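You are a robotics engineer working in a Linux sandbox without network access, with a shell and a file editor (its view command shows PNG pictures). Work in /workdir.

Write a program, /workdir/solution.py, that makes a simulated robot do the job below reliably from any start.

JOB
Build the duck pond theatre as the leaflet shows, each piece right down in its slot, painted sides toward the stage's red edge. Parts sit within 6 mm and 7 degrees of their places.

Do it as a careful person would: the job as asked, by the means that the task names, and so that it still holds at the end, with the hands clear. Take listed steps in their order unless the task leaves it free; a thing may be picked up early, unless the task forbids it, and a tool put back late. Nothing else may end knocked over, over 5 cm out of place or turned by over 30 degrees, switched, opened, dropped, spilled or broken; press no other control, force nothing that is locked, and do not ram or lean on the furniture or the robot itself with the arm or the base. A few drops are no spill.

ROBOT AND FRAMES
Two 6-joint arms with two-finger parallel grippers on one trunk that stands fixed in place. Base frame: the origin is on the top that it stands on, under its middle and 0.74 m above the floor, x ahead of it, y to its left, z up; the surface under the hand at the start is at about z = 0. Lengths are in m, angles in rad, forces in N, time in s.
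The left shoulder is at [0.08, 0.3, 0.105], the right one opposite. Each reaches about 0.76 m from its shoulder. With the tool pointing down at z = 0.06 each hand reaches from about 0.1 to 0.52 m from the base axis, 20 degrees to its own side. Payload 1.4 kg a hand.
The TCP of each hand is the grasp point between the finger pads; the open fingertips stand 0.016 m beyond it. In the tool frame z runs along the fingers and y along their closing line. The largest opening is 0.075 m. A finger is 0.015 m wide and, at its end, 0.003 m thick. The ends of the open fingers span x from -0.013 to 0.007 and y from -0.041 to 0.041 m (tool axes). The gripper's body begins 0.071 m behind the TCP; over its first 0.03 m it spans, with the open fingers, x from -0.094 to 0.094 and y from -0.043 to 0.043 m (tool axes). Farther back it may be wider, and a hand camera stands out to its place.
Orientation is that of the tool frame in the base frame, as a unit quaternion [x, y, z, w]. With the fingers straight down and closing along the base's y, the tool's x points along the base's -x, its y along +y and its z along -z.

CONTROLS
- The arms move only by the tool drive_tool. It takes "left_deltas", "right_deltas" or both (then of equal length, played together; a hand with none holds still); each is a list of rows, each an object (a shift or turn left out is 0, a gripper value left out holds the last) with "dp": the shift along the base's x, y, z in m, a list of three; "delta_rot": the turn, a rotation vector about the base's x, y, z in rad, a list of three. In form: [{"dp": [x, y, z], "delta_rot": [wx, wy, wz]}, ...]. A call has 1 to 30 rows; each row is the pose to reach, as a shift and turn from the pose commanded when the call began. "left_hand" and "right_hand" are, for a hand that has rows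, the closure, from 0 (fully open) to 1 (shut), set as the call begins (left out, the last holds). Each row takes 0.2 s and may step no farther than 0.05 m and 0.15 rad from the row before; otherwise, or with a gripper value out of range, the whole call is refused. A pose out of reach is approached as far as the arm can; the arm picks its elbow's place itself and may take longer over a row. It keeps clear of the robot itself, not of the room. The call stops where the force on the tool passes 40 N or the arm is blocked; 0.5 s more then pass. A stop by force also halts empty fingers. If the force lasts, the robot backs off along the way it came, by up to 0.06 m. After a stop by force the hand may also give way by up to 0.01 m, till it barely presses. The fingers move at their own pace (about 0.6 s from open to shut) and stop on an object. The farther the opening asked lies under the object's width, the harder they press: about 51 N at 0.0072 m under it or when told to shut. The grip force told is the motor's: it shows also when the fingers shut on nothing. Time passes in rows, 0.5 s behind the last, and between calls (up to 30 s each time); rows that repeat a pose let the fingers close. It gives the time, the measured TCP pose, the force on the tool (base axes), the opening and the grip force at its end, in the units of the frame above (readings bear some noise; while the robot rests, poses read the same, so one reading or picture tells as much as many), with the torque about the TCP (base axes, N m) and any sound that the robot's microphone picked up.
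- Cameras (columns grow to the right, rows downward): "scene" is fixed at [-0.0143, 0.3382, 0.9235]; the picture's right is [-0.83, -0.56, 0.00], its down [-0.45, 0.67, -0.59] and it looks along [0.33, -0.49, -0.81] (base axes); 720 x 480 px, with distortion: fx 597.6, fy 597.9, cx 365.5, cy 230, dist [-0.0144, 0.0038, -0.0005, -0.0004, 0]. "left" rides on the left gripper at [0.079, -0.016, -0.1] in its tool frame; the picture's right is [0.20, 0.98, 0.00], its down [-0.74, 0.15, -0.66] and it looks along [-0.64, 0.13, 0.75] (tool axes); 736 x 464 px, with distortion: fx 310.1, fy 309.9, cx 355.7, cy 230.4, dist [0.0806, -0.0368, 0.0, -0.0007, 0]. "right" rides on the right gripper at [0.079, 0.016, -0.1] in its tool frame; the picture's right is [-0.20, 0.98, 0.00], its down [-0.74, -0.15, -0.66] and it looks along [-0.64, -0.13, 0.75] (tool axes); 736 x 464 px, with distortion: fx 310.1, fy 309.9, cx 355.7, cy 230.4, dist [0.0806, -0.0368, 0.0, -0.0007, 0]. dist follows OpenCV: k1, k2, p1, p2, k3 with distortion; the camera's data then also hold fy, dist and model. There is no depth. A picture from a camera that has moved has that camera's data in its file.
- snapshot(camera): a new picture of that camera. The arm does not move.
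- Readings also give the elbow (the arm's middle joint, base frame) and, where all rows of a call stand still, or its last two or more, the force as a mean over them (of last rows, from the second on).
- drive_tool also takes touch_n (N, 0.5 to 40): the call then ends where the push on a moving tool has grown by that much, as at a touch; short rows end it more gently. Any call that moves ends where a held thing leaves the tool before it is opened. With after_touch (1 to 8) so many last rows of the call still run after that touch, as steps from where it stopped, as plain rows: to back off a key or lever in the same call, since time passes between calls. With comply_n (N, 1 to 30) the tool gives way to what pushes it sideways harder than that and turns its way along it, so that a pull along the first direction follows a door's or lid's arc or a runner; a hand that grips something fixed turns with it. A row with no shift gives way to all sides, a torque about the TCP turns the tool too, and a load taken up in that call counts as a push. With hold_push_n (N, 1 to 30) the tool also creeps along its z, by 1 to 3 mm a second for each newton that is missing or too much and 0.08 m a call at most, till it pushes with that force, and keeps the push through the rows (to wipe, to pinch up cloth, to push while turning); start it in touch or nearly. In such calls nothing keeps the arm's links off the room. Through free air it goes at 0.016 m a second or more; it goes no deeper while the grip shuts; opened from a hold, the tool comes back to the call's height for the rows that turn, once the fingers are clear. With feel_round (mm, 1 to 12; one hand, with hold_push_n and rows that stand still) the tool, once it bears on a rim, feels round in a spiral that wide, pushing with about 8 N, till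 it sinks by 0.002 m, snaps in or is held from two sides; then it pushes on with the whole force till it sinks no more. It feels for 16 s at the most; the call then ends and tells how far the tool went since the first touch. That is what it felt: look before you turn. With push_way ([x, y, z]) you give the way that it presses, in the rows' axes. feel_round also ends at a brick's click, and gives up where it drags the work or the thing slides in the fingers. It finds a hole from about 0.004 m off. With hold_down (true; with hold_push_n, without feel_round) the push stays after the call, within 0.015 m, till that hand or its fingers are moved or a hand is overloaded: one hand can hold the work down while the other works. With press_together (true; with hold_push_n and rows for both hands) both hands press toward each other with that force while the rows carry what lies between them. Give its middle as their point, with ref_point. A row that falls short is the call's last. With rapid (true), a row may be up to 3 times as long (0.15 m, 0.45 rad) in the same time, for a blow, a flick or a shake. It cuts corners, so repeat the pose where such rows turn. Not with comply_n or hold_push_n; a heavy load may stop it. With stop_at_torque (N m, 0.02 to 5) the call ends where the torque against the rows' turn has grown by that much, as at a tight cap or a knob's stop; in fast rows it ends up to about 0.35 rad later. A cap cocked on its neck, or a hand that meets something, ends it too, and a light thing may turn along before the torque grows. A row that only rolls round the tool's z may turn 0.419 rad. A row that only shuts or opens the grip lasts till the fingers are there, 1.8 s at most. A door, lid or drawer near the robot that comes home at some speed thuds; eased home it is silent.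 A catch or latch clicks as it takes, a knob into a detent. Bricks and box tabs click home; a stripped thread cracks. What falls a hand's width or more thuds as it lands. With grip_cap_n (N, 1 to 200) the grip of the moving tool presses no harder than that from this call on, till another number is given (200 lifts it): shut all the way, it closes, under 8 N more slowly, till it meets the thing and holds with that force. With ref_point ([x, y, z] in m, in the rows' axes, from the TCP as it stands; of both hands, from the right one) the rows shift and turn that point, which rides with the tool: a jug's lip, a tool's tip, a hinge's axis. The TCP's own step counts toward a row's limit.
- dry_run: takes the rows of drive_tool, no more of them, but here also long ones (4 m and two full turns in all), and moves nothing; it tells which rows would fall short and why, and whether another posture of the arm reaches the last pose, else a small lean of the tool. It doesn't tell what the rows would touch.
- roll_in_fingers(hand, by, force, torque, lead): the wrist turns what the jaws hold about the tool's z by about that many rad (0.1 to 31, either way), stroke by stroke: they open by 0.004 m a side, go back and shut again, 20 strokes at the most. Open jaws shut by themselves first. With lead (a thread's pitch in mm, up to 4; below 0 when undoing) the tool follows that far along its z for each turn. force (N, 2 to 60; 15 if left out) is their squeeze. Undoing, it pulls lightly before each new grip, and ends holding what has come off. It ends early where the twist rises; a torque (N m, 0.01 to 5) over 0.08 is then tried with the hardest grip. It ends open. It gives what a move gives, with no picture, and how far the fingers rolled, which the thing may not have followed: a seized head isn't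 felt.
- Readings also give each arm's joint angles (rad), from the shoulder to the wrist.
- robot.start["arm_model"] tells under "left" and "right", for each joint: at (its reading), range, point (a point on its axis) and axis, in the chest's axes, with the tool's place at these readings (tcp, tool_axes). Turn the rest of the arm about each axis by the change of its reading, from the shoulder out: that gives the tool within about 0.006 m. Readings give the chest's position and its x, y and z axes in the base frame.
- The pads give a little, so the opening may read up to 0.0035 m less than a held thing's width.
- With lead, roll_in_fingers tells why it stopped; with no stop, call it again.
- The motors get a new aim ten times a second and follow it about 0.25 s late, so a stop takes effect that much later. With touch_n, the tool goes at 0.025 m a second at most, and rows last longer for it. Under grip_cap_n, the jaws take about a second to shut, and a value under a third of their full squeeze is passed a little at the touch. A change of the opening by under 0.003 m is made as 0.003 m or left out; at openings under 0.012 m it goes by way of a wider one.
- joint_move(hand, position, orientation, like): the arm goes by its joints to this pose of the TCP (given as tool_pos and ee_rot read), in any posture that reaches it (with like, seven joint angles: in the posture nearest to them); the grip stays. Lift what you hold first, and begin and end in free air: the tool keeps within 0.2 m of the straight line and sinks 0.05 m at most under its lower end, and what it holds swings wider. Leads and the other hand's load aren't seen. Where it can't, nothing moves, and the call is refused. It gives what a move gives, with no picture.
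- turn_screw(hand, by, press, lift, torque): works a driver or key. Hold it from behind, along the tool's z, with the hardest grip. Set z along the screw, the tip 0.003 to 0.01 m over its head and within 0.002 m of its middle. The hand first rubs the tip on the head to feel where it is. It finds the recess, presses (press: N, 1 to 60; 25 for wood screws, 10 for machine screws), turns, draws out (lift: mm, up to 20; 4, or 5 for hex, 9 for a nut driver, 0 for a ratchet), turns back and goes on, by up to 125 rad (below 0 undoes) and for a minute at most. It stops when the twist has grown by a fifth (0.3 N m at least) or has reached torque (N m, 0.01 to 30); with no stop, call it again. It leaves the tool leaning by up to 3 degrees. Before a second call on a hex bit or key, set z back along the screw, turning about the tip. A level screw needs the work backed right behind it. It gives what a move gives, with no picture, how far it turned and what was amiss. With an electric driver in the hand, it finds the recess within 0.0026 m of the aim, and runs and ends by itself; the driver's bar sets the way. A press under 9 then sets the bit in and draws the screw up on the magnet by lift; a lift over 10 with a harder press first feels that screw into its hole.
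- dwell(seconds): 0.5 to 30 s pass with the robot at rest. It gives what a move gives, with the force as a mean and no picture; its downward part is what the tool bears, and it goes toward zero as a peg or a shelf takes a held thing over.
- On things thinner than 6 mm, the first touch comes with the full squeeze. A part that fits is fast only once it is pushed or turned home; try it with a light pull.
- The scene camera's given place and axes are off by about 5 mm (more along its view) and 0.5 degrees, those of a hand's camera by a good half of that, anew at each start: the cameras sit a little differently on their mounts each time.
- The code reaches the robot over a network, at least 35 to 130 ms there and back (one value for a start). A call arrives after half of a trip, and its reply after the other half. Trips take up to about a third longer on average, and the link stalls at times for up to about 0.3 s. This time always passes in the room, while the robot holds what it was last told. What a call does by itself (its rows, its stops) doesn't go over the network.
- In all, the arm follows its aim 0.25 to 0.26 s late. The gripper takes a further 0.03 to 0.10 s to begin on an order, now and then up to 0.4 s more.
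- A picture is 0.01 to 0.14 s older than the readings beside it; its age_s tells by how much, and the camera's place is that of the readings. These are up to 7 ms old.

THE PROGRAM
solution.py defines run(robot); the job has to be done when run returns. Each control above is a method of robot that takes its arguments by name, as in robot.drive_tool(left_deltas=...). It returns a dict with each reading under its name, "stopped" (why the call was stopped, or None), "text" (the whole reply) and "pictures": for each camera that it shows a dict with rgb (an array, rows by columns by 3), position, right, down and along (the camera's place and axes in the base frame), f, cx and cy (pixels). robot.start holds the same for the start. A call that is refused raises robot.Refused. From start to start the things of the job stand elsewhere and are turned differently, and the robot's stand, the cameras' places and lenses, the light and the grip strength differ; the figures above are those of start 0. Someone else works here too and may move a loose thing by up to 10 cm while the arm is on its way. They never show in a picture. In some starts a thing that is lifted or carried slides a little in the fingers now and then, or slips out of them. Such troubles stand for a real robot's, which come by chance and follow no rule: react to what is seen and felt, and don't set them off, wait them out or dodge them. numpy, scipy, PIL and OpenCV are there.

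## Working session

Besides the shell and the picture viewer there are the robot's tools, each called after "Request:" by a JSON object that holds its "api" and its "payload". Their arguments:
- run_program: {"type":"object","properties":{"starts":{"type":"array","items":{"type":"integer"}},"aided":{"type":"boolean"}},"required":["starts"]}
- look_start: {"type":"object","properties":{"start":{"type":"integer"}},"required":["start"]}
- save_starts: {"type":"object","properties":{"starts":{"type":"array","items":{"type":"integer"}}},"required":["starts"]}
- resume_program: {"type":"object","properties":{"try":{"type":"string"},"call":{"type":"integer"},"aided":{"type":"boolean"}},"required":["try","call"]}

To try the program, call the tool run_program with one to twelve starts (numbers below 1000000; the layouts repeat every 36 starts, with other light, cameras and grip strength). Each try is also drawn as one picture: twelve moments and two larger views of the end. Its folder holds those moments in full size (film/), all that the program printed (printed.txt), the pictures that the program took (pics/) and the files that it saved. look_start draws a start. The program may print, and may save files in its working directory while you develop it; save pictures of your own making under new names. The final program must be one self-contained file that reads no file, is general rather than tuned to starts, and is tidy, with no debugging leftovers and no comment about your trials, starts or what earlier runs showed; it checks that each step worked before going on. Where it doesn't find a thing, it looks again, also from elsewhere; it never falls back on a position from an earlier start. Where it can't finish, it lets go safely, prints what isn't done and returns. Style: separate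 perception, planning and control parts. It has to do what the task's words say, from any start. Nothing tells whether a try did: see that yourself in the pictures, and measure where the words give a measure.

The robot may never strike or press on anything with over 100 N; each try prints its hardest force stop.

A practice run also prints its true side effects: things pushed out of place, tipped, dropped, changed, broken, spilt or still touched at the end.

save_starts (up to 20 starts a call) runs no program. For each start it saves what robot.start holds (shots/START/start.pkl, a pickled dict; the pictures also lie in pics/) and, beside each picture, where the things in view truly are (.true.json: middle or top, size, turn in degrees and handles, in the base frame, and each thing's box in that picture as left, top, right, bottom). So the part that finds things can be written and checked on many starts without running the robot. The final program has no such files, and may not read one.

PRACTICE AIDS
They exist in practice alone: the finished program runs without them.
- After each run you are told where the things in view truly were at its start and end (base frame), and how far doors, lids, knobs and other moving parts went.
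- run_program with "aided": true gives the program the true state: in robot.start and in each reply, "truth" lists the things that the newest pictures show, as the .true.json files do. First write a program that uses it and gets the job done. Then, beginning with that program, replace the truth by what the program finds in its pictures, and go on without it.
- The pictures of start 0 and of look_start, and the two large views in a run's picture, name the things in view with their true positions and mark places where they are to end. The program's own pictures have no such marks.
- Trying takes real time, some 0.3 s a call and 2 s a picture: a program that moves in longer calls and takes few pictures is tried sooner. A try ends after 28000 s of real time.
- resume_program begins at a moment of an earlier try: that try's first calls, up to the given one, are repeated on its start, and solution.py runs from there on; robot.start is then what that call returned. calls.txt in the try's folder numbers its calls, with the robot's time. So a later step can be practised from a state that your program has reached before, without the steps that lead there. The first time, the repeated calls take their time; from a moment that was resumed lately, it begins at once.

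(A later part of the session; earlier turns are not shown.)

```bash
cd /workdir; cat src/p5_belief.py src/p6_eyes.py
```

```text
# ======================================================================================
# Perception: what is known of the arms' errors and of where things are
# ======================================================================================


class Belief:
    """A Kalman filter over named blocks of six numbers: joint errors, or small steps from an anchoring pose."""
    DRIFT = np.array([0.0012, 0.0009, 0.0012, 0.002, 0.002, 0.003])

    def __init__(self):
        self.blocks, self.anchors, self.carriers = {}, {}, {}
        self.state, self.covariance = np.zeros(0), np.zeros((0, 0))
        self.readings, self.ways, self.gaps = {}, {hand: np.zeros(6) for hand in HANDS}, {}
        for hand, chain in CHAINS.items():
            self.reset((hand, "foot"), spread([0.004] * 3, [0.015] * 3), pose(chain.foot))
            self.reset((hand, "mount"), spread([0.0025] * 3, [0.0045] * 3), chain.mount)
            self.reset((hand, "zero"), spread(0.008, 0.01, 0.01, 0.03, 0.04, 0.04))
            self.reset((hand, "flex"), spread(0, 0.0004, 0.0005, 0.003, 0.005, 0), values=(0, 0.0008, 0.0012, 0.007, 0.013, 0))
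            self.reset((hand, "play"), spread(0.001, 0, 0, 0.0015, 0.0015, 0.001), values=(0.002, 0, 0, 0.001, 0.001, 0))
            self.reset((hand, "drift"), spread(self.DRIFT))

    def reset(self, name, covariance, anchor=None, carrier=None, values=0):
        if name not in self.blocks:
            self.blocks[name] = slice(len(self.state), len(self.state) + 6)
            self.state, self.covariance = np.pad(self.state, (0, 6)), np.pad(self.covariance, (0, 6))
        block = self.blocks[name]
        self.covariance[block] = self.covariance[:, block] = 0
        self.state[block], self.covariance[block, block] = values, covariance
        self.anchors[name], self.carriers[name] = anchor, carrier

    def loosen(self, name, covariance):
        self.covariance[self.blocks[name], self.blocks[name]] += covariance

    def doubt(self, name):
        return self.covariance[self.blocks[name], self.blocks[name]]

    def __getitem__(self, name):
        values = self.state[self.blocks[name]]
        return values if self.anchors[name] is None else nudged(self.anchors[name], values)

    def read(self, hand, joints, gap):
        """Takes in new readings; the part of the joints' errors that follows no rule fades as the arm moves."""
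        moved = joints - self.readings.get(hand, joints)
        self.readings[hand], self.gaps[hand] = joints, gap
        self.ways[hand] = np.clip(self.ways[hand] + moved / 0.002, -1, 1)
        kept = np.exp(-np.linalg.norm(moved) / 0.6)
        block = self.blocks[hand, "drift"]
        self.state[block] *= kept
        self.covariance[block] *= kept
        self.covariance[:, block] *= kept
        self.loosen((hand, "drift"), spread(self.DRIFT) * (1 - kept ** 2))

    def joint_errors(self, hand, joints, ways):
        """True joint angles less those read, for joints that last moved the given ways."""
        load = CHAINS[hand].load(joints)
        slack = np.where(np.isin(np.arange(6), (0, 5)), -ways, np.tanh(load / 0.05))
        return self[hand, "zero"] + self[hand, "drift"] + self[hand, "flex"] * load + self[hand, "play"] * slack

    def joints(self, hand):
        return self.readings[hand] + self.joint_errors(hand, self.readings[hand], self.ways[hand])

    def stand(self, hand):
        """The frame that an arm's chain is given in, in the board's frame."""
        return inverse(self["board"]) @ self[hand, "foot"] @ pose(-CHAINS[hand].foot)

    def tool(self, hand):
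        return self.stand(hand) @ CHAINS[hand].tool(self.joints(hand))

    def frame(self, carrier):
        """The frame that a piece's pose is kept in: that of a hand, of the stage or, with no carrier, of the board."""
        return self.tool(carrier) if carrier in HANDS else self[carrier] if carrier else np.eye(4)

    def where(self, name):
        """The pose of a camera, the stage or a piece in the board's frame."""
        if name in HANDS:
            return self.tool(name) @ self[name, "mount"]
        if name == "scene":
            return inverse(self["board"]) @ self[name]
        return self.frame(self.carriers[name]) @ self[name]

    def _rates(self, function, *names):
        """How a pose that depends on the board and on these hands and things changes with the state."""
        blocks = [block for key, block in self.blocks.items() if key == "board" or key in names or key[0] in names]
        here, rates = function(), np.zeros((6, len(self.state)))
        for index in np.r_[tuple(blocks)]:
            if self.covariance[index, index] > 0:
                self.state[index] += 1e-6
                rates[:, index] = difference(function(), here) / 1e-6
                self.state[index] -= 1e-6
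        return rates

    def rates(self, names):
        return np.vstack([self._rates(lambda: self.where(name), name, self.carriers.get(name)) for name in names])

    def absorb(self, rates, prior, steps, posterior):
        """Takes in a fit that began with the prior covariance and ended at these steps with the posterior one."""
        gain = self.covariance @ rates.T @ np.linalg.pinv(prior, rcond=1e-13, hermitian=True)
        self.state += gain @ steps
        self.covariance -= gain @ (prior - posterior) @ gain.T
        self.covariance = (self.covariance + self.covariance.T) / 2

    def hand_over(self, name, carrier):
        """From now on the piece moves with this carrier."""
        def relative():
            return inverse(self.frame(carrier)) @ self.where(name)

        block, change = self.blocks[name], np.eye(len(self.state))
        change[block] = self._rates(relative, name, carrier, self.carriers[name])
        self.anchors[name], self.carriers[name], self.state[block] = relative(), carrier, 0
        self.covariance = change @ self.covariance @ change.T

    def lay_flat(self, name):
        """A piece that hangs free in a hand lies flat between the pads, whatever was thought before."""
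        grip, block = self[name], self.blocks[name]
        normal = grip[:3, np.abs(grip[1, :3]).argmax()]
        axes = turn(np.cross(normal, (0, np.sign(normal[1]), 0))) @ grip[:3, :3]
        spot = carry(inverse(grip), PINCH) * (np.abs(axes[1]) < 0.5)
        self.anchors[name], self.state[block] = pose(PINCH - axes @ spot, axes), 0
        across = np.r_[block][[1, 3, 5]]
        self.covariance[across] = self.covariance[:, across] = 0
        self.let_slip(name, spread(0.0002, 0.0002, 0.0002, 0.006, 0.004, 0.006))

    def let_slip(self, name, covariance):
        """Allows for a step of a held piece about the pinch, in the tool's axes."""
        self.loosen(name, swung(covariance, self[name][:3, 3] - PINCH))
# ======================================================================================
# Perception: the world as seen
# ======================================================================================


class Thing(Body):
    """A loose body, known to the belief by its name."""

    def __init__(self, name, shape, part=None):
        super().__init__(shape, np.eye(4))
        self.name, self.part, self.lost = name, part, False


class World:
    """The board, the stage, the pieces and the room, in the board's frame."""
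    IN_SLOT = spread(0.0002, 0.0005, 0.0002, 0.003, 0.012, 0.008)
    BRUSHED = spread(0.0006, 0.0006, 0, 0, 0, 0.004)

    def __init__(self):
        self.belief, kit = Belief(), kit_list()
        self.board, self.room, self.trunk = (Body(shape, np.eye(4)) for shape in (board_shape(), room_shape(), trunk_shape()))
        self.stage = Thing("stage", stage_shape(kit))
        self.pieces = {part.name: Thing(part.name, part.shape, part) for part in kit}
        self.belief.reset("stage", 4 * self.BRUSHED, np.eye(4))
        for part in kit:
            self.belief.reset(part.name, self.IN_SLOT + (4 * self.BRUSHED if part.rests_on else 0), part.rack)

    def update(self):
        self.trunk.pose = inverse(self.belief["board"])
        for thing in (self.stage, *self.pieces.values()):
            thing.pose = self.belief.where(thing.name)

    def bodies(self):
        self.update()
        return [self.board, self.stage] + [piece for piece in self.pieces.values() if not piece.lost]

    def giving_way(self, body, piece):
        """The body as it stands once a hand at the piece's seat has brushed it aside in its slot."""
        if not isinstance(body, Thing) or self.belief.carriers[body.name] != "stage":
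            return body
        side = np.sign(body.part.seat[0, 3] - piece.part.seat[0, 3])
        foot = pose((body.part.seat[0, 3], 0, STAGE_TOP * MM))
        leaning = self.stage.pose @ foot @ pose(rotation=about(1, side * SLOT_PLAY)) @ inverse(foot) @ body.part.seat
        return Body(body.shape, leaning) if side else body

    def holder(self, piece):
        return self.belief.carriers[piece.name] if self.belief.carriers[piece.name] in HANDS else None

    def held_by(self, hand):
        return next((piece for piece in self.pieces.values() if self.holder(piece) == hand), None)

    def bearers(self, piece):
        return [self.pieces[name] for name in piece.part.rests_on]

    def goal(self, piece):
        """Where the piece belongs, given how the stage and the pieces that are to bear it stand now."""
        seat = piece.part.seat
        goal, bearers = self.belief.where("stage") @ seat, self.bearers(piece)
        places = [self.belief.where(bearer.name) @ inverse(bearer.part.seat) for bearer in bearers]
        if len(bearers) == 1:
            return pose((places[0] @ seat)[:3, 3], goal[:3, :3])
        if len(bearers) == 2:
            ends = [carry(place, (*bearer.part.seat[:2, 3], seat[2, 3])) for place, bearer in zip(places, bearers)]
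            across = ends[0] - ends[1]
            return pose((*np.mean(ends, 0)[:2], goal[2, 3]), about(2, np.arctan2(-across[0], across[1])))
        return goal

    def offsets(self, piece):
        """How far the two ends of the piece's tabs are from where they belong."""
        ends = np.array([(0, 1, 0), (0, -1, 0)]) * piece.part.span
        return carry(self.belief.where(piece.name), ends) - carry(self.goal(piece), ends)

    def is_seated(self, piece, height=0.002):
        slant = np.linalg.norm(difference(self.belief.where(piece.name), self.goal(piece))[3:])
        return (np.abs(self.offsets(piece)) < (0.003, 0.003, height)).all() and slant < 0.1

    def arm_balls(self, hand):
        belief = self.belief
        return carry(belief.stand(hand), CHAINS[hand].balls(belief.joints(hand), belief.gaps[hand]))


class Eyes:
    """Takes pictures and corrects the belief by them."""
    CAMERA_NOISE = spread([0.0001] * 3, [0.0007] * 3)
    PIECE_NOISE = spread([0.00008] * 3, [0.0008] * 3)
    FEWEST, GOOD = 25, 0.55

    def __init__(self, robot, world):
        self.robot, self.world, self.belief = robot, world, world.belief
        self.rng = np.random.default_rng(0)

    def view(self, camera):
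        view = View(self.robot.snapshot(camera=camera)["pictures"][camera])
        view.camera = camera
        return view

    def place(self, view):
        """Gives the view its camera's pose and marks what the arms hide; returns all that may show in it."""
        scene = self.world.bodies()
        view.pose = self.belief.where(view.camera)
        view.cover[:] = np.inf
        for hand, chain in CHAINS.items():
            solid = np.ones(len(chain.radii), bool)
            if view.camera != "scene":
                solid[:len(chain.hand)] = chain.hand[:, 2] < (-0.05 if hand == view.camera else -0.04)
                scene += finger_bodies(self.belief.tool(hand), self.belief.gaps[hand])
            balls = self.world.arm_balls(hand)
            solid &= np.linalg.norm(balls - view.pose[:3, 3], axis=1) > chain.radii + 0.03
            view.cover_with(balls[solid], chain.radii[solid] + (0.005 if hand == view.camera else 0.008))
        return scene

    def fit(self, view, targets):
        scene, things = self.place(view), [target for target in targets if target is not self.world.board]
        rates = self.belief.rates([view.camera] + [thing.name for thing in things])
        prior = rates @ self.belief.covariance @ rates.T + block_diag(self.CAMERA_NOISE, *[self.PIECE_NOISE] * len(things))
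        fit = Fit([view], targets, scene, [view, *things], prior)
        fit.hunt(self.rng)
        fit.refine()
        fit.evidence = rates, prior
        fit.shares = {target: share for target in targets for count, share in [fit.support(target)] if count >= self.FEWEST}
        fit.least = min(fit.shares.values(), default=0)
        REPORT(fit, 0)
        return fit

    def take_in(self, fit):
        self.belief.absorb(*fit.evidence, fit.root @ fit.state, fit.covariance())
        self.world.update()

    def look(self, camera, *pieces):
        """Corrects the belief by a new picture. Tells of each thing that should show in it whether it was there."""
        view, targets, sight = self.view(camera), [self.world.board, self.world.stage, *pieces], {}
        while targets:
            best = self.fit(view, targets)
            for _ in range(2):
                if best.shares and best.least < self.GOOD + 0.1:
                    best = max(best, self.fit(view, targets), key=lambda fit: sum(fit.shares.values()) + fit.least)
            if not best.shares:
                break
            if best.least >= self.GOOD:
                self.take_in(best)
                sight.update(dict.fromkeys(best.shares, True))
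                break
            worst = min(best.shares, key=best.shares.get)
            sight[worst] = False
            targets = [target for target in targets if target is not worst]
        self.world.update()
        return sight

    def calibrate_mount(self, hand):
        """Finds where the camera sits on the hand from the outline of the fingers."""
        view, name = self.view(hand), (hand, "mount")
        fingers, chain = finger_bodies(np.eye(4), self.belief.gaps[hand]), CHAINS[hand]
        prior = self.belief.doubt(name) + 4 * self.CAMERA_NOISE
        best = None
        for _ in range(3):
            view.pose = self.belief[name]
            rear = chain.hand[:, 2] < -0.04
            view.cover_with(chain.hand_balls(self.belief.gaps[hand])[rear][:-7], chain.hand[rear, 3][:-7] + 0.01)
            fit = Fit([view], fingers, fingers, [view], prior)
            fit.hunt(self.rng)
            fit.refine()
            if best is None or fit.support()[1] > best.support()[1]:
                best = fit
            if best.support()[1] > 0.8:
                break
        REPORT(best, 0)
        if best.support()[1] > 0.55:
            self.belief.absorb(np.eye(len(self.belief.state))[self.belief.blocks[name]], prior, best.root @ best.state, best.covariance())
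        return best.support()[1] > 0.55

    def find_board(self):
        """Finds the board anywhere on the table, first by its colours and then by its edges."""
        view = self.view("scene")
        if "scene" not in self.belief.blocks:
            self.belief.reset("scene", spread([0.006] * 3, [0.009] * 3), view.told)
        self.belief.reset("board", np.zeros((6, 6)), np.eye(4))
        self.place(view)
        above = np.array([0, 0, 50.0])
        rays = unit(np.array(list(itertools.product(np.arange(-0.135, 0.23, 0.012), np.arange(-0.405, 0.41, 0.015), [0]))) - above)
        reach, colours = trace(above, rays, [self.world.board, self.world.stage])
        spots = above + rays * np.minimum(reach, above[2])[:, None]
        soft = cv2.GaussianBlur(view.image, (0, 0), 2.5)
        centre, span = np.array([0.32, -0.1, 0.0]), np.array([0.16, 0.28, 0.3])
        for count in ((13, 23, 7), (7, 7, 7), (7, 7, 7)):
            guesses = centre + span * np.array(list(itertools.product(*(np.linspace(-1, 1, n) for n in count))))
            frames = pose(guesses * (1, 1, 0), about(2, guesses[:, 2]))
            centre, span = guesses[np.argmax([likeness(view, soft, carry(frame, spots), colours) for frame in frames])], 2.4 * span / count
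        self.belief.reset("board", spread(0.008, 0.008, 0.002, 0, 0, 0.025), pose(centre * (1, 1, 0), about(2, centre[2])))
        return self.look("scene").get(self.world.board, False)


def likeness(view, image, points, colours):
    """How well the colours of a picture at these points go with those expected."""
    shown = view.shows(points)
    if shown.sum() < 0.2 * len(points):
        return -1.0
    cells = view.project(points[shown]).astype(int)
    seen, expected = image[cells[:, 1], cells[:, 0]], colours[shown]
    seen, expected = seen - seen.mean(0), expected - expected.mean(0)
    return (seen * expected).sum() / np.sqrt((seen ** 2).sum() * (expected ** 2).sum() + 1)
```

```bash
cd /workdir; cat src/p7_plan.py
```

```text
# ======================================================================================
# Planning
# ======================================================================================

UP = np.array([0, 0, 1.0])


def other(hand):
    return HANDS[hand == "left"]


def nearest(bodies, centres, radii, horizon=0.04):
    """For each set of balls the least distance to the bodies, up to the horizon."""
    least = np.full(centres.shape[:-1], horizon)
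    radii = np.broadcast_to(radii, least.shape)
    for body in bodies:
        local = carry(inverse(body.pose), centres)
        near = np.maximum(body.shape.low - local, local - body.shape.high).max(-1) - radii < least
        if near.any():
            least[near] = np.minimum(least[near], body.shape.distance(local[near]) - radii[near])
    return least.min(-1)


def between(first, first_radii, second, second_radii):
    """The least distance between two sets of balls."""
    squares = (first ** 2).sum(-1)[..., :, None] + (second ** 2).sum(-1)[..., None, :] - 2 * first @ np.swapaxes(second, -1, -2)
    return (np.sqrt(np.maximum(squares, 0)) - first_radii[:, None] - second_radii).min((-1, -2))


class Space:
    """The room that one arm has, with a certain gap between its fingers and perhaps a piece between them."""
    LEAST_MARGIN = 0.045

    def __init__(self, world, hand, gap, held=None, grip=None, without=(), extra=(), alone=False):
        self.chain, self.gap, self.stand = CHAINS[hand], gap, world.belief.stand(hand)
        self.bodies = [world.room, world.trunk, *extra] + [b for b in world.bodies() if b is not held and b not in without]
        self.load = None if held is None else carry(grip, held.shape.points[held.shape.rank < 0.12])
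        self.rival = None if alone else world.arm_balls(other(hand))
        self.errors = world.belief.joint_errors(hand, world.belief.readings[hand], np.zeros(6))

    def near_seat(self, world, piece):
        self.bodies = [world.giving_way(body, piece) for body in self.bodies]
        return self

    def balls(self, q):
        return carry(self.stand, self.chain.balls(q, self.gap))

    def solve(self, tool):
        return self.chain.solve(inverse(self.stand) @ tool)

    def tool(self, q):
        return self.stand @ self.chain.tool(q)

    def margin(self, q):
        return np.minimum(self.chain.margin(q), self.chain.margin(q - self.errors))

    def clearance(self, q):
        """For a stack of joint angles; where a joint is too near its limit there is none."""
        reached = self.margin(q) > self.LEAST_MARGIN
        result, q = np.full(len(q), -1.0), q[reached]
        if len(q):
            centres, radii = self.balls(q), self.chain.radii
            if self.load is not None:
                centres = np.concatenate([carry(self.tool(q), self.load), centres], 1)
                radii = np.r_[np.full(len(self.load), MM), radii]
            least = nearest(self.bodies, centres[:, :-5], radii[:-5])
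            least = np.minimum(least, 2 * (between(centres[:, :-15], radii[:-15], centres[:, -9:], radii[-9:]) - 0.012))
            if self.rival is not None:
                least = np.minimum(least, between(centres, radii, self.rival, self.chain.berth))
            result[reached] = least
        return result

    def line(self, tool, shift, step=0.004):
        """Joint angles along a straight shift of the tool."""
        count = int(np.ceil(np.linalg.norm(shift) / step))
        return self.solve(shifted(tool, np.linspace(0, 1, count + 1)[:, None] * shift))

    def way_out(self, tool):
        """The best straight shift in the plane of the pads that takes the fingers clear, and the clearance on it."""
        best = (-np.inf, None, -1)
        for angle in np.radians([0, 20, -20, 40, -40, 65, -65, 90, -90]):
            way = tool[:3, :3] @ (np.sin(angle), 0, -np.cos(angle))
            clearances = self.clearance(self.line(tool, 0.1 * way, 0.005))
            for end in range(3, len(clearances)):
                least = clearances[:end + 1].min()
                if clearances[end] > 0.009 and least > -0.002:
                    score = min(least, 0.004) * 1000 - 0.4 * abs(angle) - 0.08 * end + 40 * min(clearances[end], 0.016)
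                    best = max(best, (score, 0.005 * end * way, least), key=lambda option: option[0])
        return best[1:]


class Router:
    """Finds paths in joint space that keep more room the farther they are from their ends."""
    ROOM = 0.018
    WEIGHTS = np.array([0.45, 0.45, 0.35, 0.26, 0.2, 0.12])

    def __init__(self, space, start, goal, rng):
        self.space, self.rng, self.ends = space, rng, np.array([start, goal])
        space.LEAST_MARGIN = min(space.LEAST_MARGIN, space.margin(self.ends).min() - 0.005)
        self.at_ends = np.maximum(space.clearance(self.ends), -0.004)

    def length(self, step):
        return np.linalg.norm(step * self.WEIGHTS, axis=-1)

    def free(self, a, b):
        q = np.linspace(a, b, int(self.length(b - a) / 0.006) + 2)
        needed = np.minimum(self.room, (self.at_ends - 0.0015 + 0.12 * self.length(q[:, None] - self.ends)).min(1))
        return all((self.space.clearance(q[part]) >= needed[part]).all() for part in (np.s_[3::6], np.s_[:]))

    def route(self):
        for self.room in (self.ROOM, self.ROOM / 2):
            path = list(self.ends) if self.free(*self.ends) else self._grown()
            if path:
                return self._shortened(path)
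        return None

    def _grown(self):
        chain = self.space.chain
        low, high = np.maximum(self.ends.min(0) - 0.8, chain.LOW), np.minimum(self.ends.max(0) + 0.8, chain.HIGH)
        trees = [[[end]] for end in self.ends]
        for attempt in range(700):
            grown, opposite = trees[attempt % 2], trees[1 - attempt % 2]
            aim = self.rng.uniform(low, high)
            branch = min(grown, key=lambda path: self.length(path[-1] - aim))
            if attempt < 8 or self.rng.random() < 0.25:
                branch = grown[-1] if attempt < 8 else grown[self.rng.integers(len(grown))]
                shift = 0.04 * UP + self.rng.normal(0, 0.002 if attempt < 8 else 0.03, 3)
                aim = self.space.solve(nudged(self.space.tool(branch[-1]), np.r_[shift, self.rng.normal(0, 0.02 if attempt < 8 else 0.15, 3)]))
            if np.isnan(aim).any():
                continue
            node = branch[-1] + (aim - branch[-1]) * min(1, self.rng.uniform(0.04, 0.16) / self.length(aim - branch[-1]))
            if self.free(branch[-1], node):
                grown.append(branch + [node])
                meeting = min(opposite, key=lambda path: self.length(path[-1] - node))
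                if self.free(node, meeting[-1]):
                    path = grown[-1] + meeting[::-1]
                    return path[::-1] if attempt % 2 else path
        return None

    def _shortened(self, path):
        kept, here = [path[0]], 0
        while here < len(path) - 1:
            here = next(k for k in range(len(path) - 1, here, -1) if k == here + 1 or self.free(path[here], path[k]))
            kept.append(path[here])
        return kept


class Grasp:
    """A hand, the tool's pose in the frame of the piece that it takes, and the piece's width there. If it takes
    the piece from the other hand, the offer is that arm's joint angles."""
    OPENING, RELEASE = 0.010, 0.005

    def __init__(self, hand, tool, width, offer=None):
        self.hand, self.tool, self.width, self.offer = hand, tool, width, offer


def thickness(piece):
    return piece.shape.handle.high[2] - piece.shape.handle.low[2]


def face_grasps(piece):
    """Poses of the tool that pinch the piece by its faces, with a mark for how well each holds it."""
    solid = piece.shape.handle
    step = np.clip((solid.high - solid.low)[:2] / 12, 0.003, 0.011)
    middle = (solid.high + solid.low) / 2
    offsets = [np.arange(-int(h / s), int(h / s) + 1) * s for h, s in zip((solid.high - solid.low)[:2] / 2, step)]
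    spots = np.array([(middle[2], middle[0] + y, middle[1] + z) for y in offsets[0] for z in offsets[1]])
    tools, marks = [], []
    for side, tilt in itertools.product((1, -1), np.radians(np.arange(-170, 181, 10))):
        axes = about(0, tilt) @ np.array([[0, side, 0], [side, 0, 0], [0, 0, -1]])
        frames = pose(spots - axes @ PINCH, axes)
        cover = (solid.distance(carry(frames, PAD)) < -0.0008).mean(1)
        roots = carry(frames, [(x, 0, -0.062) for x in np.linspace(-0.09, 0.005, 12)])
        kept = (cover > 0.45) & (solid.distance(roots).min(1) > 0)
        mark = 4 * np.minimum(cover, 0.85) - 14 * np.abs(spots[:, 1]) - 3 * spots[:, 2] - 0.3 * min(tilt ** 2, 2)
        tools.append(frames[kept])
        marks.append(mark[kept])
    return np.concatenate(tools), np.concatenate(marks)


class Station:
    """Where a hand takes a piece, or leaves it in its seat, with a mark for how well each grasp suits that."""

    def __init__(self, world, piece, hand, tools, width, room, at_seat):
        rise = piece.part.gates[0, 0] + 0.005
        places = [world.goal(piece) @ piece.part.way_in(h) if at_seat else shifted(piece.pose, h * UP) for h in (0, rise)]
        self.tools, self.room, self.exits = places[0] @ tools, room, {}
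        gap = width + (Grasp.RELEASE if at_seat else Grasp.OPENING)
        self.open = Space(world, hand, gap, without=[piece], alone=True)
        shut = Space(world, hand, width, without=[piece], alone=True)
        if at_seat:
            self.open.near_seat(world, piece), shut.near_seat(world, piece)
        low, high = (shut.solve(place @ tools) for place in places)
        margins = np.minimum(shut.margin(low), shut.margin(high))
        self.marks = np.full(len(tools), -np.inf)
        self.open.LEAST_MARGIN = shut.LEAST_MARGIN = 0.03 + 12 * room
        reached = np.flatnonzero(margins > shut.LEAST_MARGIN)
        for batch in np.array_split(reached, len(reached) // 200 + 1) if len(reached) else ():
            least = self.open.clearance(low[batch])
            batch, least = batch[least > room], least[least > room]
            least = np.minimum(least, shut.clearance(high[batch]))
            self.marks[batch] = np.where(least > room, 7 * np.minimum(margins[batch], 0.2) + 400 * np.minimum(least, 0.005), -np.inf)
        self.open.bodies.append(Body(piece.shape, places[0]))

    def has_exit(self, index):
        if index not in self.exits:
            out, least = self.open.way_out(self.tools[index])
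            self.exits[index] = out is not None and least > min(self.room - 0.001, 0.001)
        return self.exits[index]


def can_set_in(world, piece):
    """Whether the hand that holds the piece can bring it to its seat as it is held now."""
    tool = inverse(world.belief[piece.name])[None]
    station = Station(world, piece, world.holder(piece), tool, thickness(piece), -0.0015, True)
    return np.isfinite(station.marks[0])


def find_offer(world, piece, give, take, rng):
    """Joint angles at which one hand holds the piece out for the other, or None."""
    giver = Space(world, give.hand, give.width, piece, inverse(give.tool), alone=True)
    taker = Space(world, take.hand, take.width + Grasp.OPENING, without=[piece], alone=True)
    spots = carry(world.trunk.pose, rng.uniform((0.15, -0.2, 0.18), (0.45, 0.2, 0.45), (6000, 3)))
    frames = pose(spots, Rotation.from_quat(rng.normal(size=(len(spots), 4))).as_matrix())
    for _ in range(3):
        margins = np.min([space.margin(space.solve(frames @ grasp.tool @ pose((0, 0, back))))
                          for space, grasp in ((giver, give), (taker, take)) for back in (0, -0.05)], 0)
        order = np.argsort(frames[:, 2, 3] - 2 * np.minimum(margins, 0.25))[:60]
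        frames = frames[order[margins[order] > 0]]
        if len(frames) == 0:
            return None
        q = giver.solve(frames @ give.tool), taker.solve(frames @ take.tool)
        roomy = np.minimum(giver.clearance(q[0]), taker.clearance(q[1])) > 0.03
        for k in np.flatnonzero(roomy & (np.minimum(giver.margin(q[0]), taker.margin(q[1])) > 0.12))[:4]:
            sides = [Space(world, grasp.hand, grasp.width + Grasp.OPENING, without=[piece], extra=[Body(piece.shape, frames[k])])
                     for grasp in (give, take)]
            sides[0].rival, sides[1].rival = sides[1].balls(q[1][k]), sides[0].balls(q[0][k])
            if all(side.way_out(frames[k] @ grasp.tool)[1] > 0.003 for side, grasp in zip(sides, (give, take))):
                return q[0][k]
        frames = np.repeat(frames, 60, 0)
        frames = pose(frames[:, :3, 3] + rng.normal(0, 0.03, (len(frames), 3)),
                      Rotation.from_rotvec(rng.normal(0, 0.2, (len(frames), 3))).as_matrix() @ frames[:, :3, :3])
    return None


def keep_apart(first, second):
    """Whether both hands have room to hold a piece by these grasps at once."""
    balls = [carry(grasp.tool, CHAINS[grasp.hand].hand_balls(grasp.width + Grasp.OPENING)) for grasp in (first, second)]
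    chain = CHAINS[first.hand]
    return between(balls[0], chain.hand[:, 3], balls[1], chain.berth[:len(chain.hand)]) > 0.005


class GraspPlanner:
    """Finds the shortest chain of grasps, from hand to hand, that takes a piece to its seat."""

    def __init__(self, world, piece, rng, room):
        self.world, self.piece, self.rng = world, piece, rng
        self.tools, self.marks = face_grasps(piece)
        self.width, self.holder = thickness(piece), world.holder(piece)
        self.goals = {hand: Station(world, piece, hand, self.tools, self.width, room, True) for hand in HANDS}
        self.starts = {hand: Station(world, piece, hand, self.tools, self.width, room, False) for hand in HANDS if not self.holder}

    def direct(self):
        """A grasp that serves from where the piece stands to its seat."""
        options = [(self.marks[k] + both[k], hand, k) for hand in self.starts
                   for both in [np.minimum(self.starts[hand].marks, self.goals[hand].marks)] for k in np.flatnonzero(np.isfinite(both))]
        for _, hand, k in sorted(options, reverse=True)[:60]:
            if self.starts[hand].has_exit(k) and self.goals[hand].has_exit(k):
                return Grasp(hand, self.tools[k], self.width)
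        return None

    def indirect(self):
        if self.holder:
            held = Grasp(self.holder, inverse(self.world.belief[self.piece.name]), self.world.belief.gaps[self.holder])
            return self._passed_on([(0, held, None)])
        return self._passed_on([(mark, grasp, lambda k=k, hand=hand: self.starts[hand].has_exit(k))
                                for hand in HANDS for mark, grasp, k in self._some(hand, self.starts[hand].marks)])

    def _some(self, hand, suits, count=60):
        """A varied choice among the better grasps."""
        marks = self.marks + suits
        order = np.argsort(-marks - 0.5 * self.rng.gumbel(size=len(marks)))[:count]
        return [(marks[k], Grasp(hand, self.tools[k], self.width), k) for k in order if np.isfinite(marks[k])]

    def _passed_on(self, firsts):
        """The next grasp of the best chain that begins with one of these and has one or two changes of hand."""
        lasts = {hand: self._some(hand, self.goals[hand].marks) for hand in HANDS}
        middles = {hand: self._some(hand, 0, 150) for hand in HANDS}
        chains = [(mark + last_mark, check, k, first, last) for mark, first, check in firsts for last_mark, last, k in lasts[other(first.hand)]]
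        longer = [(mark + middle[0] + last[0], check, last[2], first, middle[1], last[1])
                  for mark, first, check in firsts if lasts[first.hand] for middle in middles[other(first.hand)]
                  for last in [lasts[first.hand][self.rng.integers(len(lasts[first.hand]))]]]
        for options in (chains, longer):
            searches = 0
            for _, check, k, *grasps in sorted(options, key=lambda chain: -chain[0]):
                pairs = list(zip(grasps, grasps[1:]))
                if not all(keep_apart(*pair) for pair in pairs) or (check and not check()) or not self.goals[grasps[-1].hand].has_exit(k):
                    continue
                offers = [find_offer(self.world, self.piece, *pair, self.rng) for pair in pairs]
                if all(offer is not None for offer in offers):
                    grasps[1].offer = offers[0]
                    return grasps[1] if self.holder else grasps[0]
                searches += 1
                if searches > 40:
                    break
        return None


def choose_grasp(world, piece, rng):
    """The next grasp on the piece's way: roomy rather than tight, and by one hand rather than by two."""
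    planners = []
    for room in (0.0025, 0.0005):
        planners.append(GraspPlanner(world, piece, rng, room))
        if grasp := planners[-1].direct():
            return grasp
    return planners[0].indirect() or planners[1].indirect()


def choose_view(world, space, hand, points, facing, rng, distance=0.15, room=0.02):
    """Joint angles from which the hand's camera sees the points best: from the side they face, and from no
    nearer than the distance."""
    chain, mount, target, here = space.chain, world.belief[hand, "mount"], points.mean(0), world.belief.joints(hand)
    scene = world.bodies()

    def framed(local):
        slopes = local[..., :2] / np.maximum(local[..., 2:], 1e-3)
        return np.minimum(1.05 - np.abs(slopes[..., 0]), np.minimum(slopes[..., 1] + 0.68, 0.6 * np.abs(slopes[..., 0]) - 0.05 - slopes[..., 1]))

    def share_seen(camera):
        eye = camera[:3, 3]
        lengths, rays = np.linalg.norm(points - eye, axis=1), unit(points - eye)
        seen = (trace(eye, rays, scene, 0.3 * MM)[0] > lengths - MM) & (framed(rays @ camera[:3, :3]) > 0)
        along = np.clip((space.rival - eye) @ rays.T, 0, lengths)
        gaps = np.linalg.norm(eye + along[..., None] * rays - space.rival[:, None], axis=2)
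        return (seen & (gaps > chain.radii[:, None]).all(0)).mean()

    q, best = rng.uniform(chain.LOW, chain.HIGH, (30000, 6)), []
    q[:, 0] = rng.uniform(-1.3, 1.7, len(q))
    for scatter in (0.25, 0.12, 0.06):
        cameras = space.tool(q) @ mount
        offsets = cameras[:, :3, 3] - target
        lengths = np.linalg.norm(offsets, axis=1)
        scores = np.log(np.maximum(offsets @ unit(np.asarray(facing, float)), 1e-3) / lengths) - np.abs(np.log(lengths / distance))
        scores += 4 * np.minimum(framed(carry(inverse(cameras), target[None])[:, 0]), 0.25) - 0.06 * np.linalg.norm(q - here, axis=1)
        order = np.flatnonzero((space.margin(q) > 0.08) & (cameras[:, 2, 3] > 0.05) & (offsets[:, 2] > 0.01))
        order = order[np.argsort(-scores[order])][:300]
        order = order[space.clearance(q[order]) > room][:25]
        best = sorted(best + [(scores[k] + 3 * share_seen(cameras[k]), q[k]) for k in order], key=lambda option: -option[0])[:5]
        if not best:
            return None
        q = np.vstack([angles + rng.normal(0, scatter, (500, 6)) for _, angles in best])
    return best[0][1]
```

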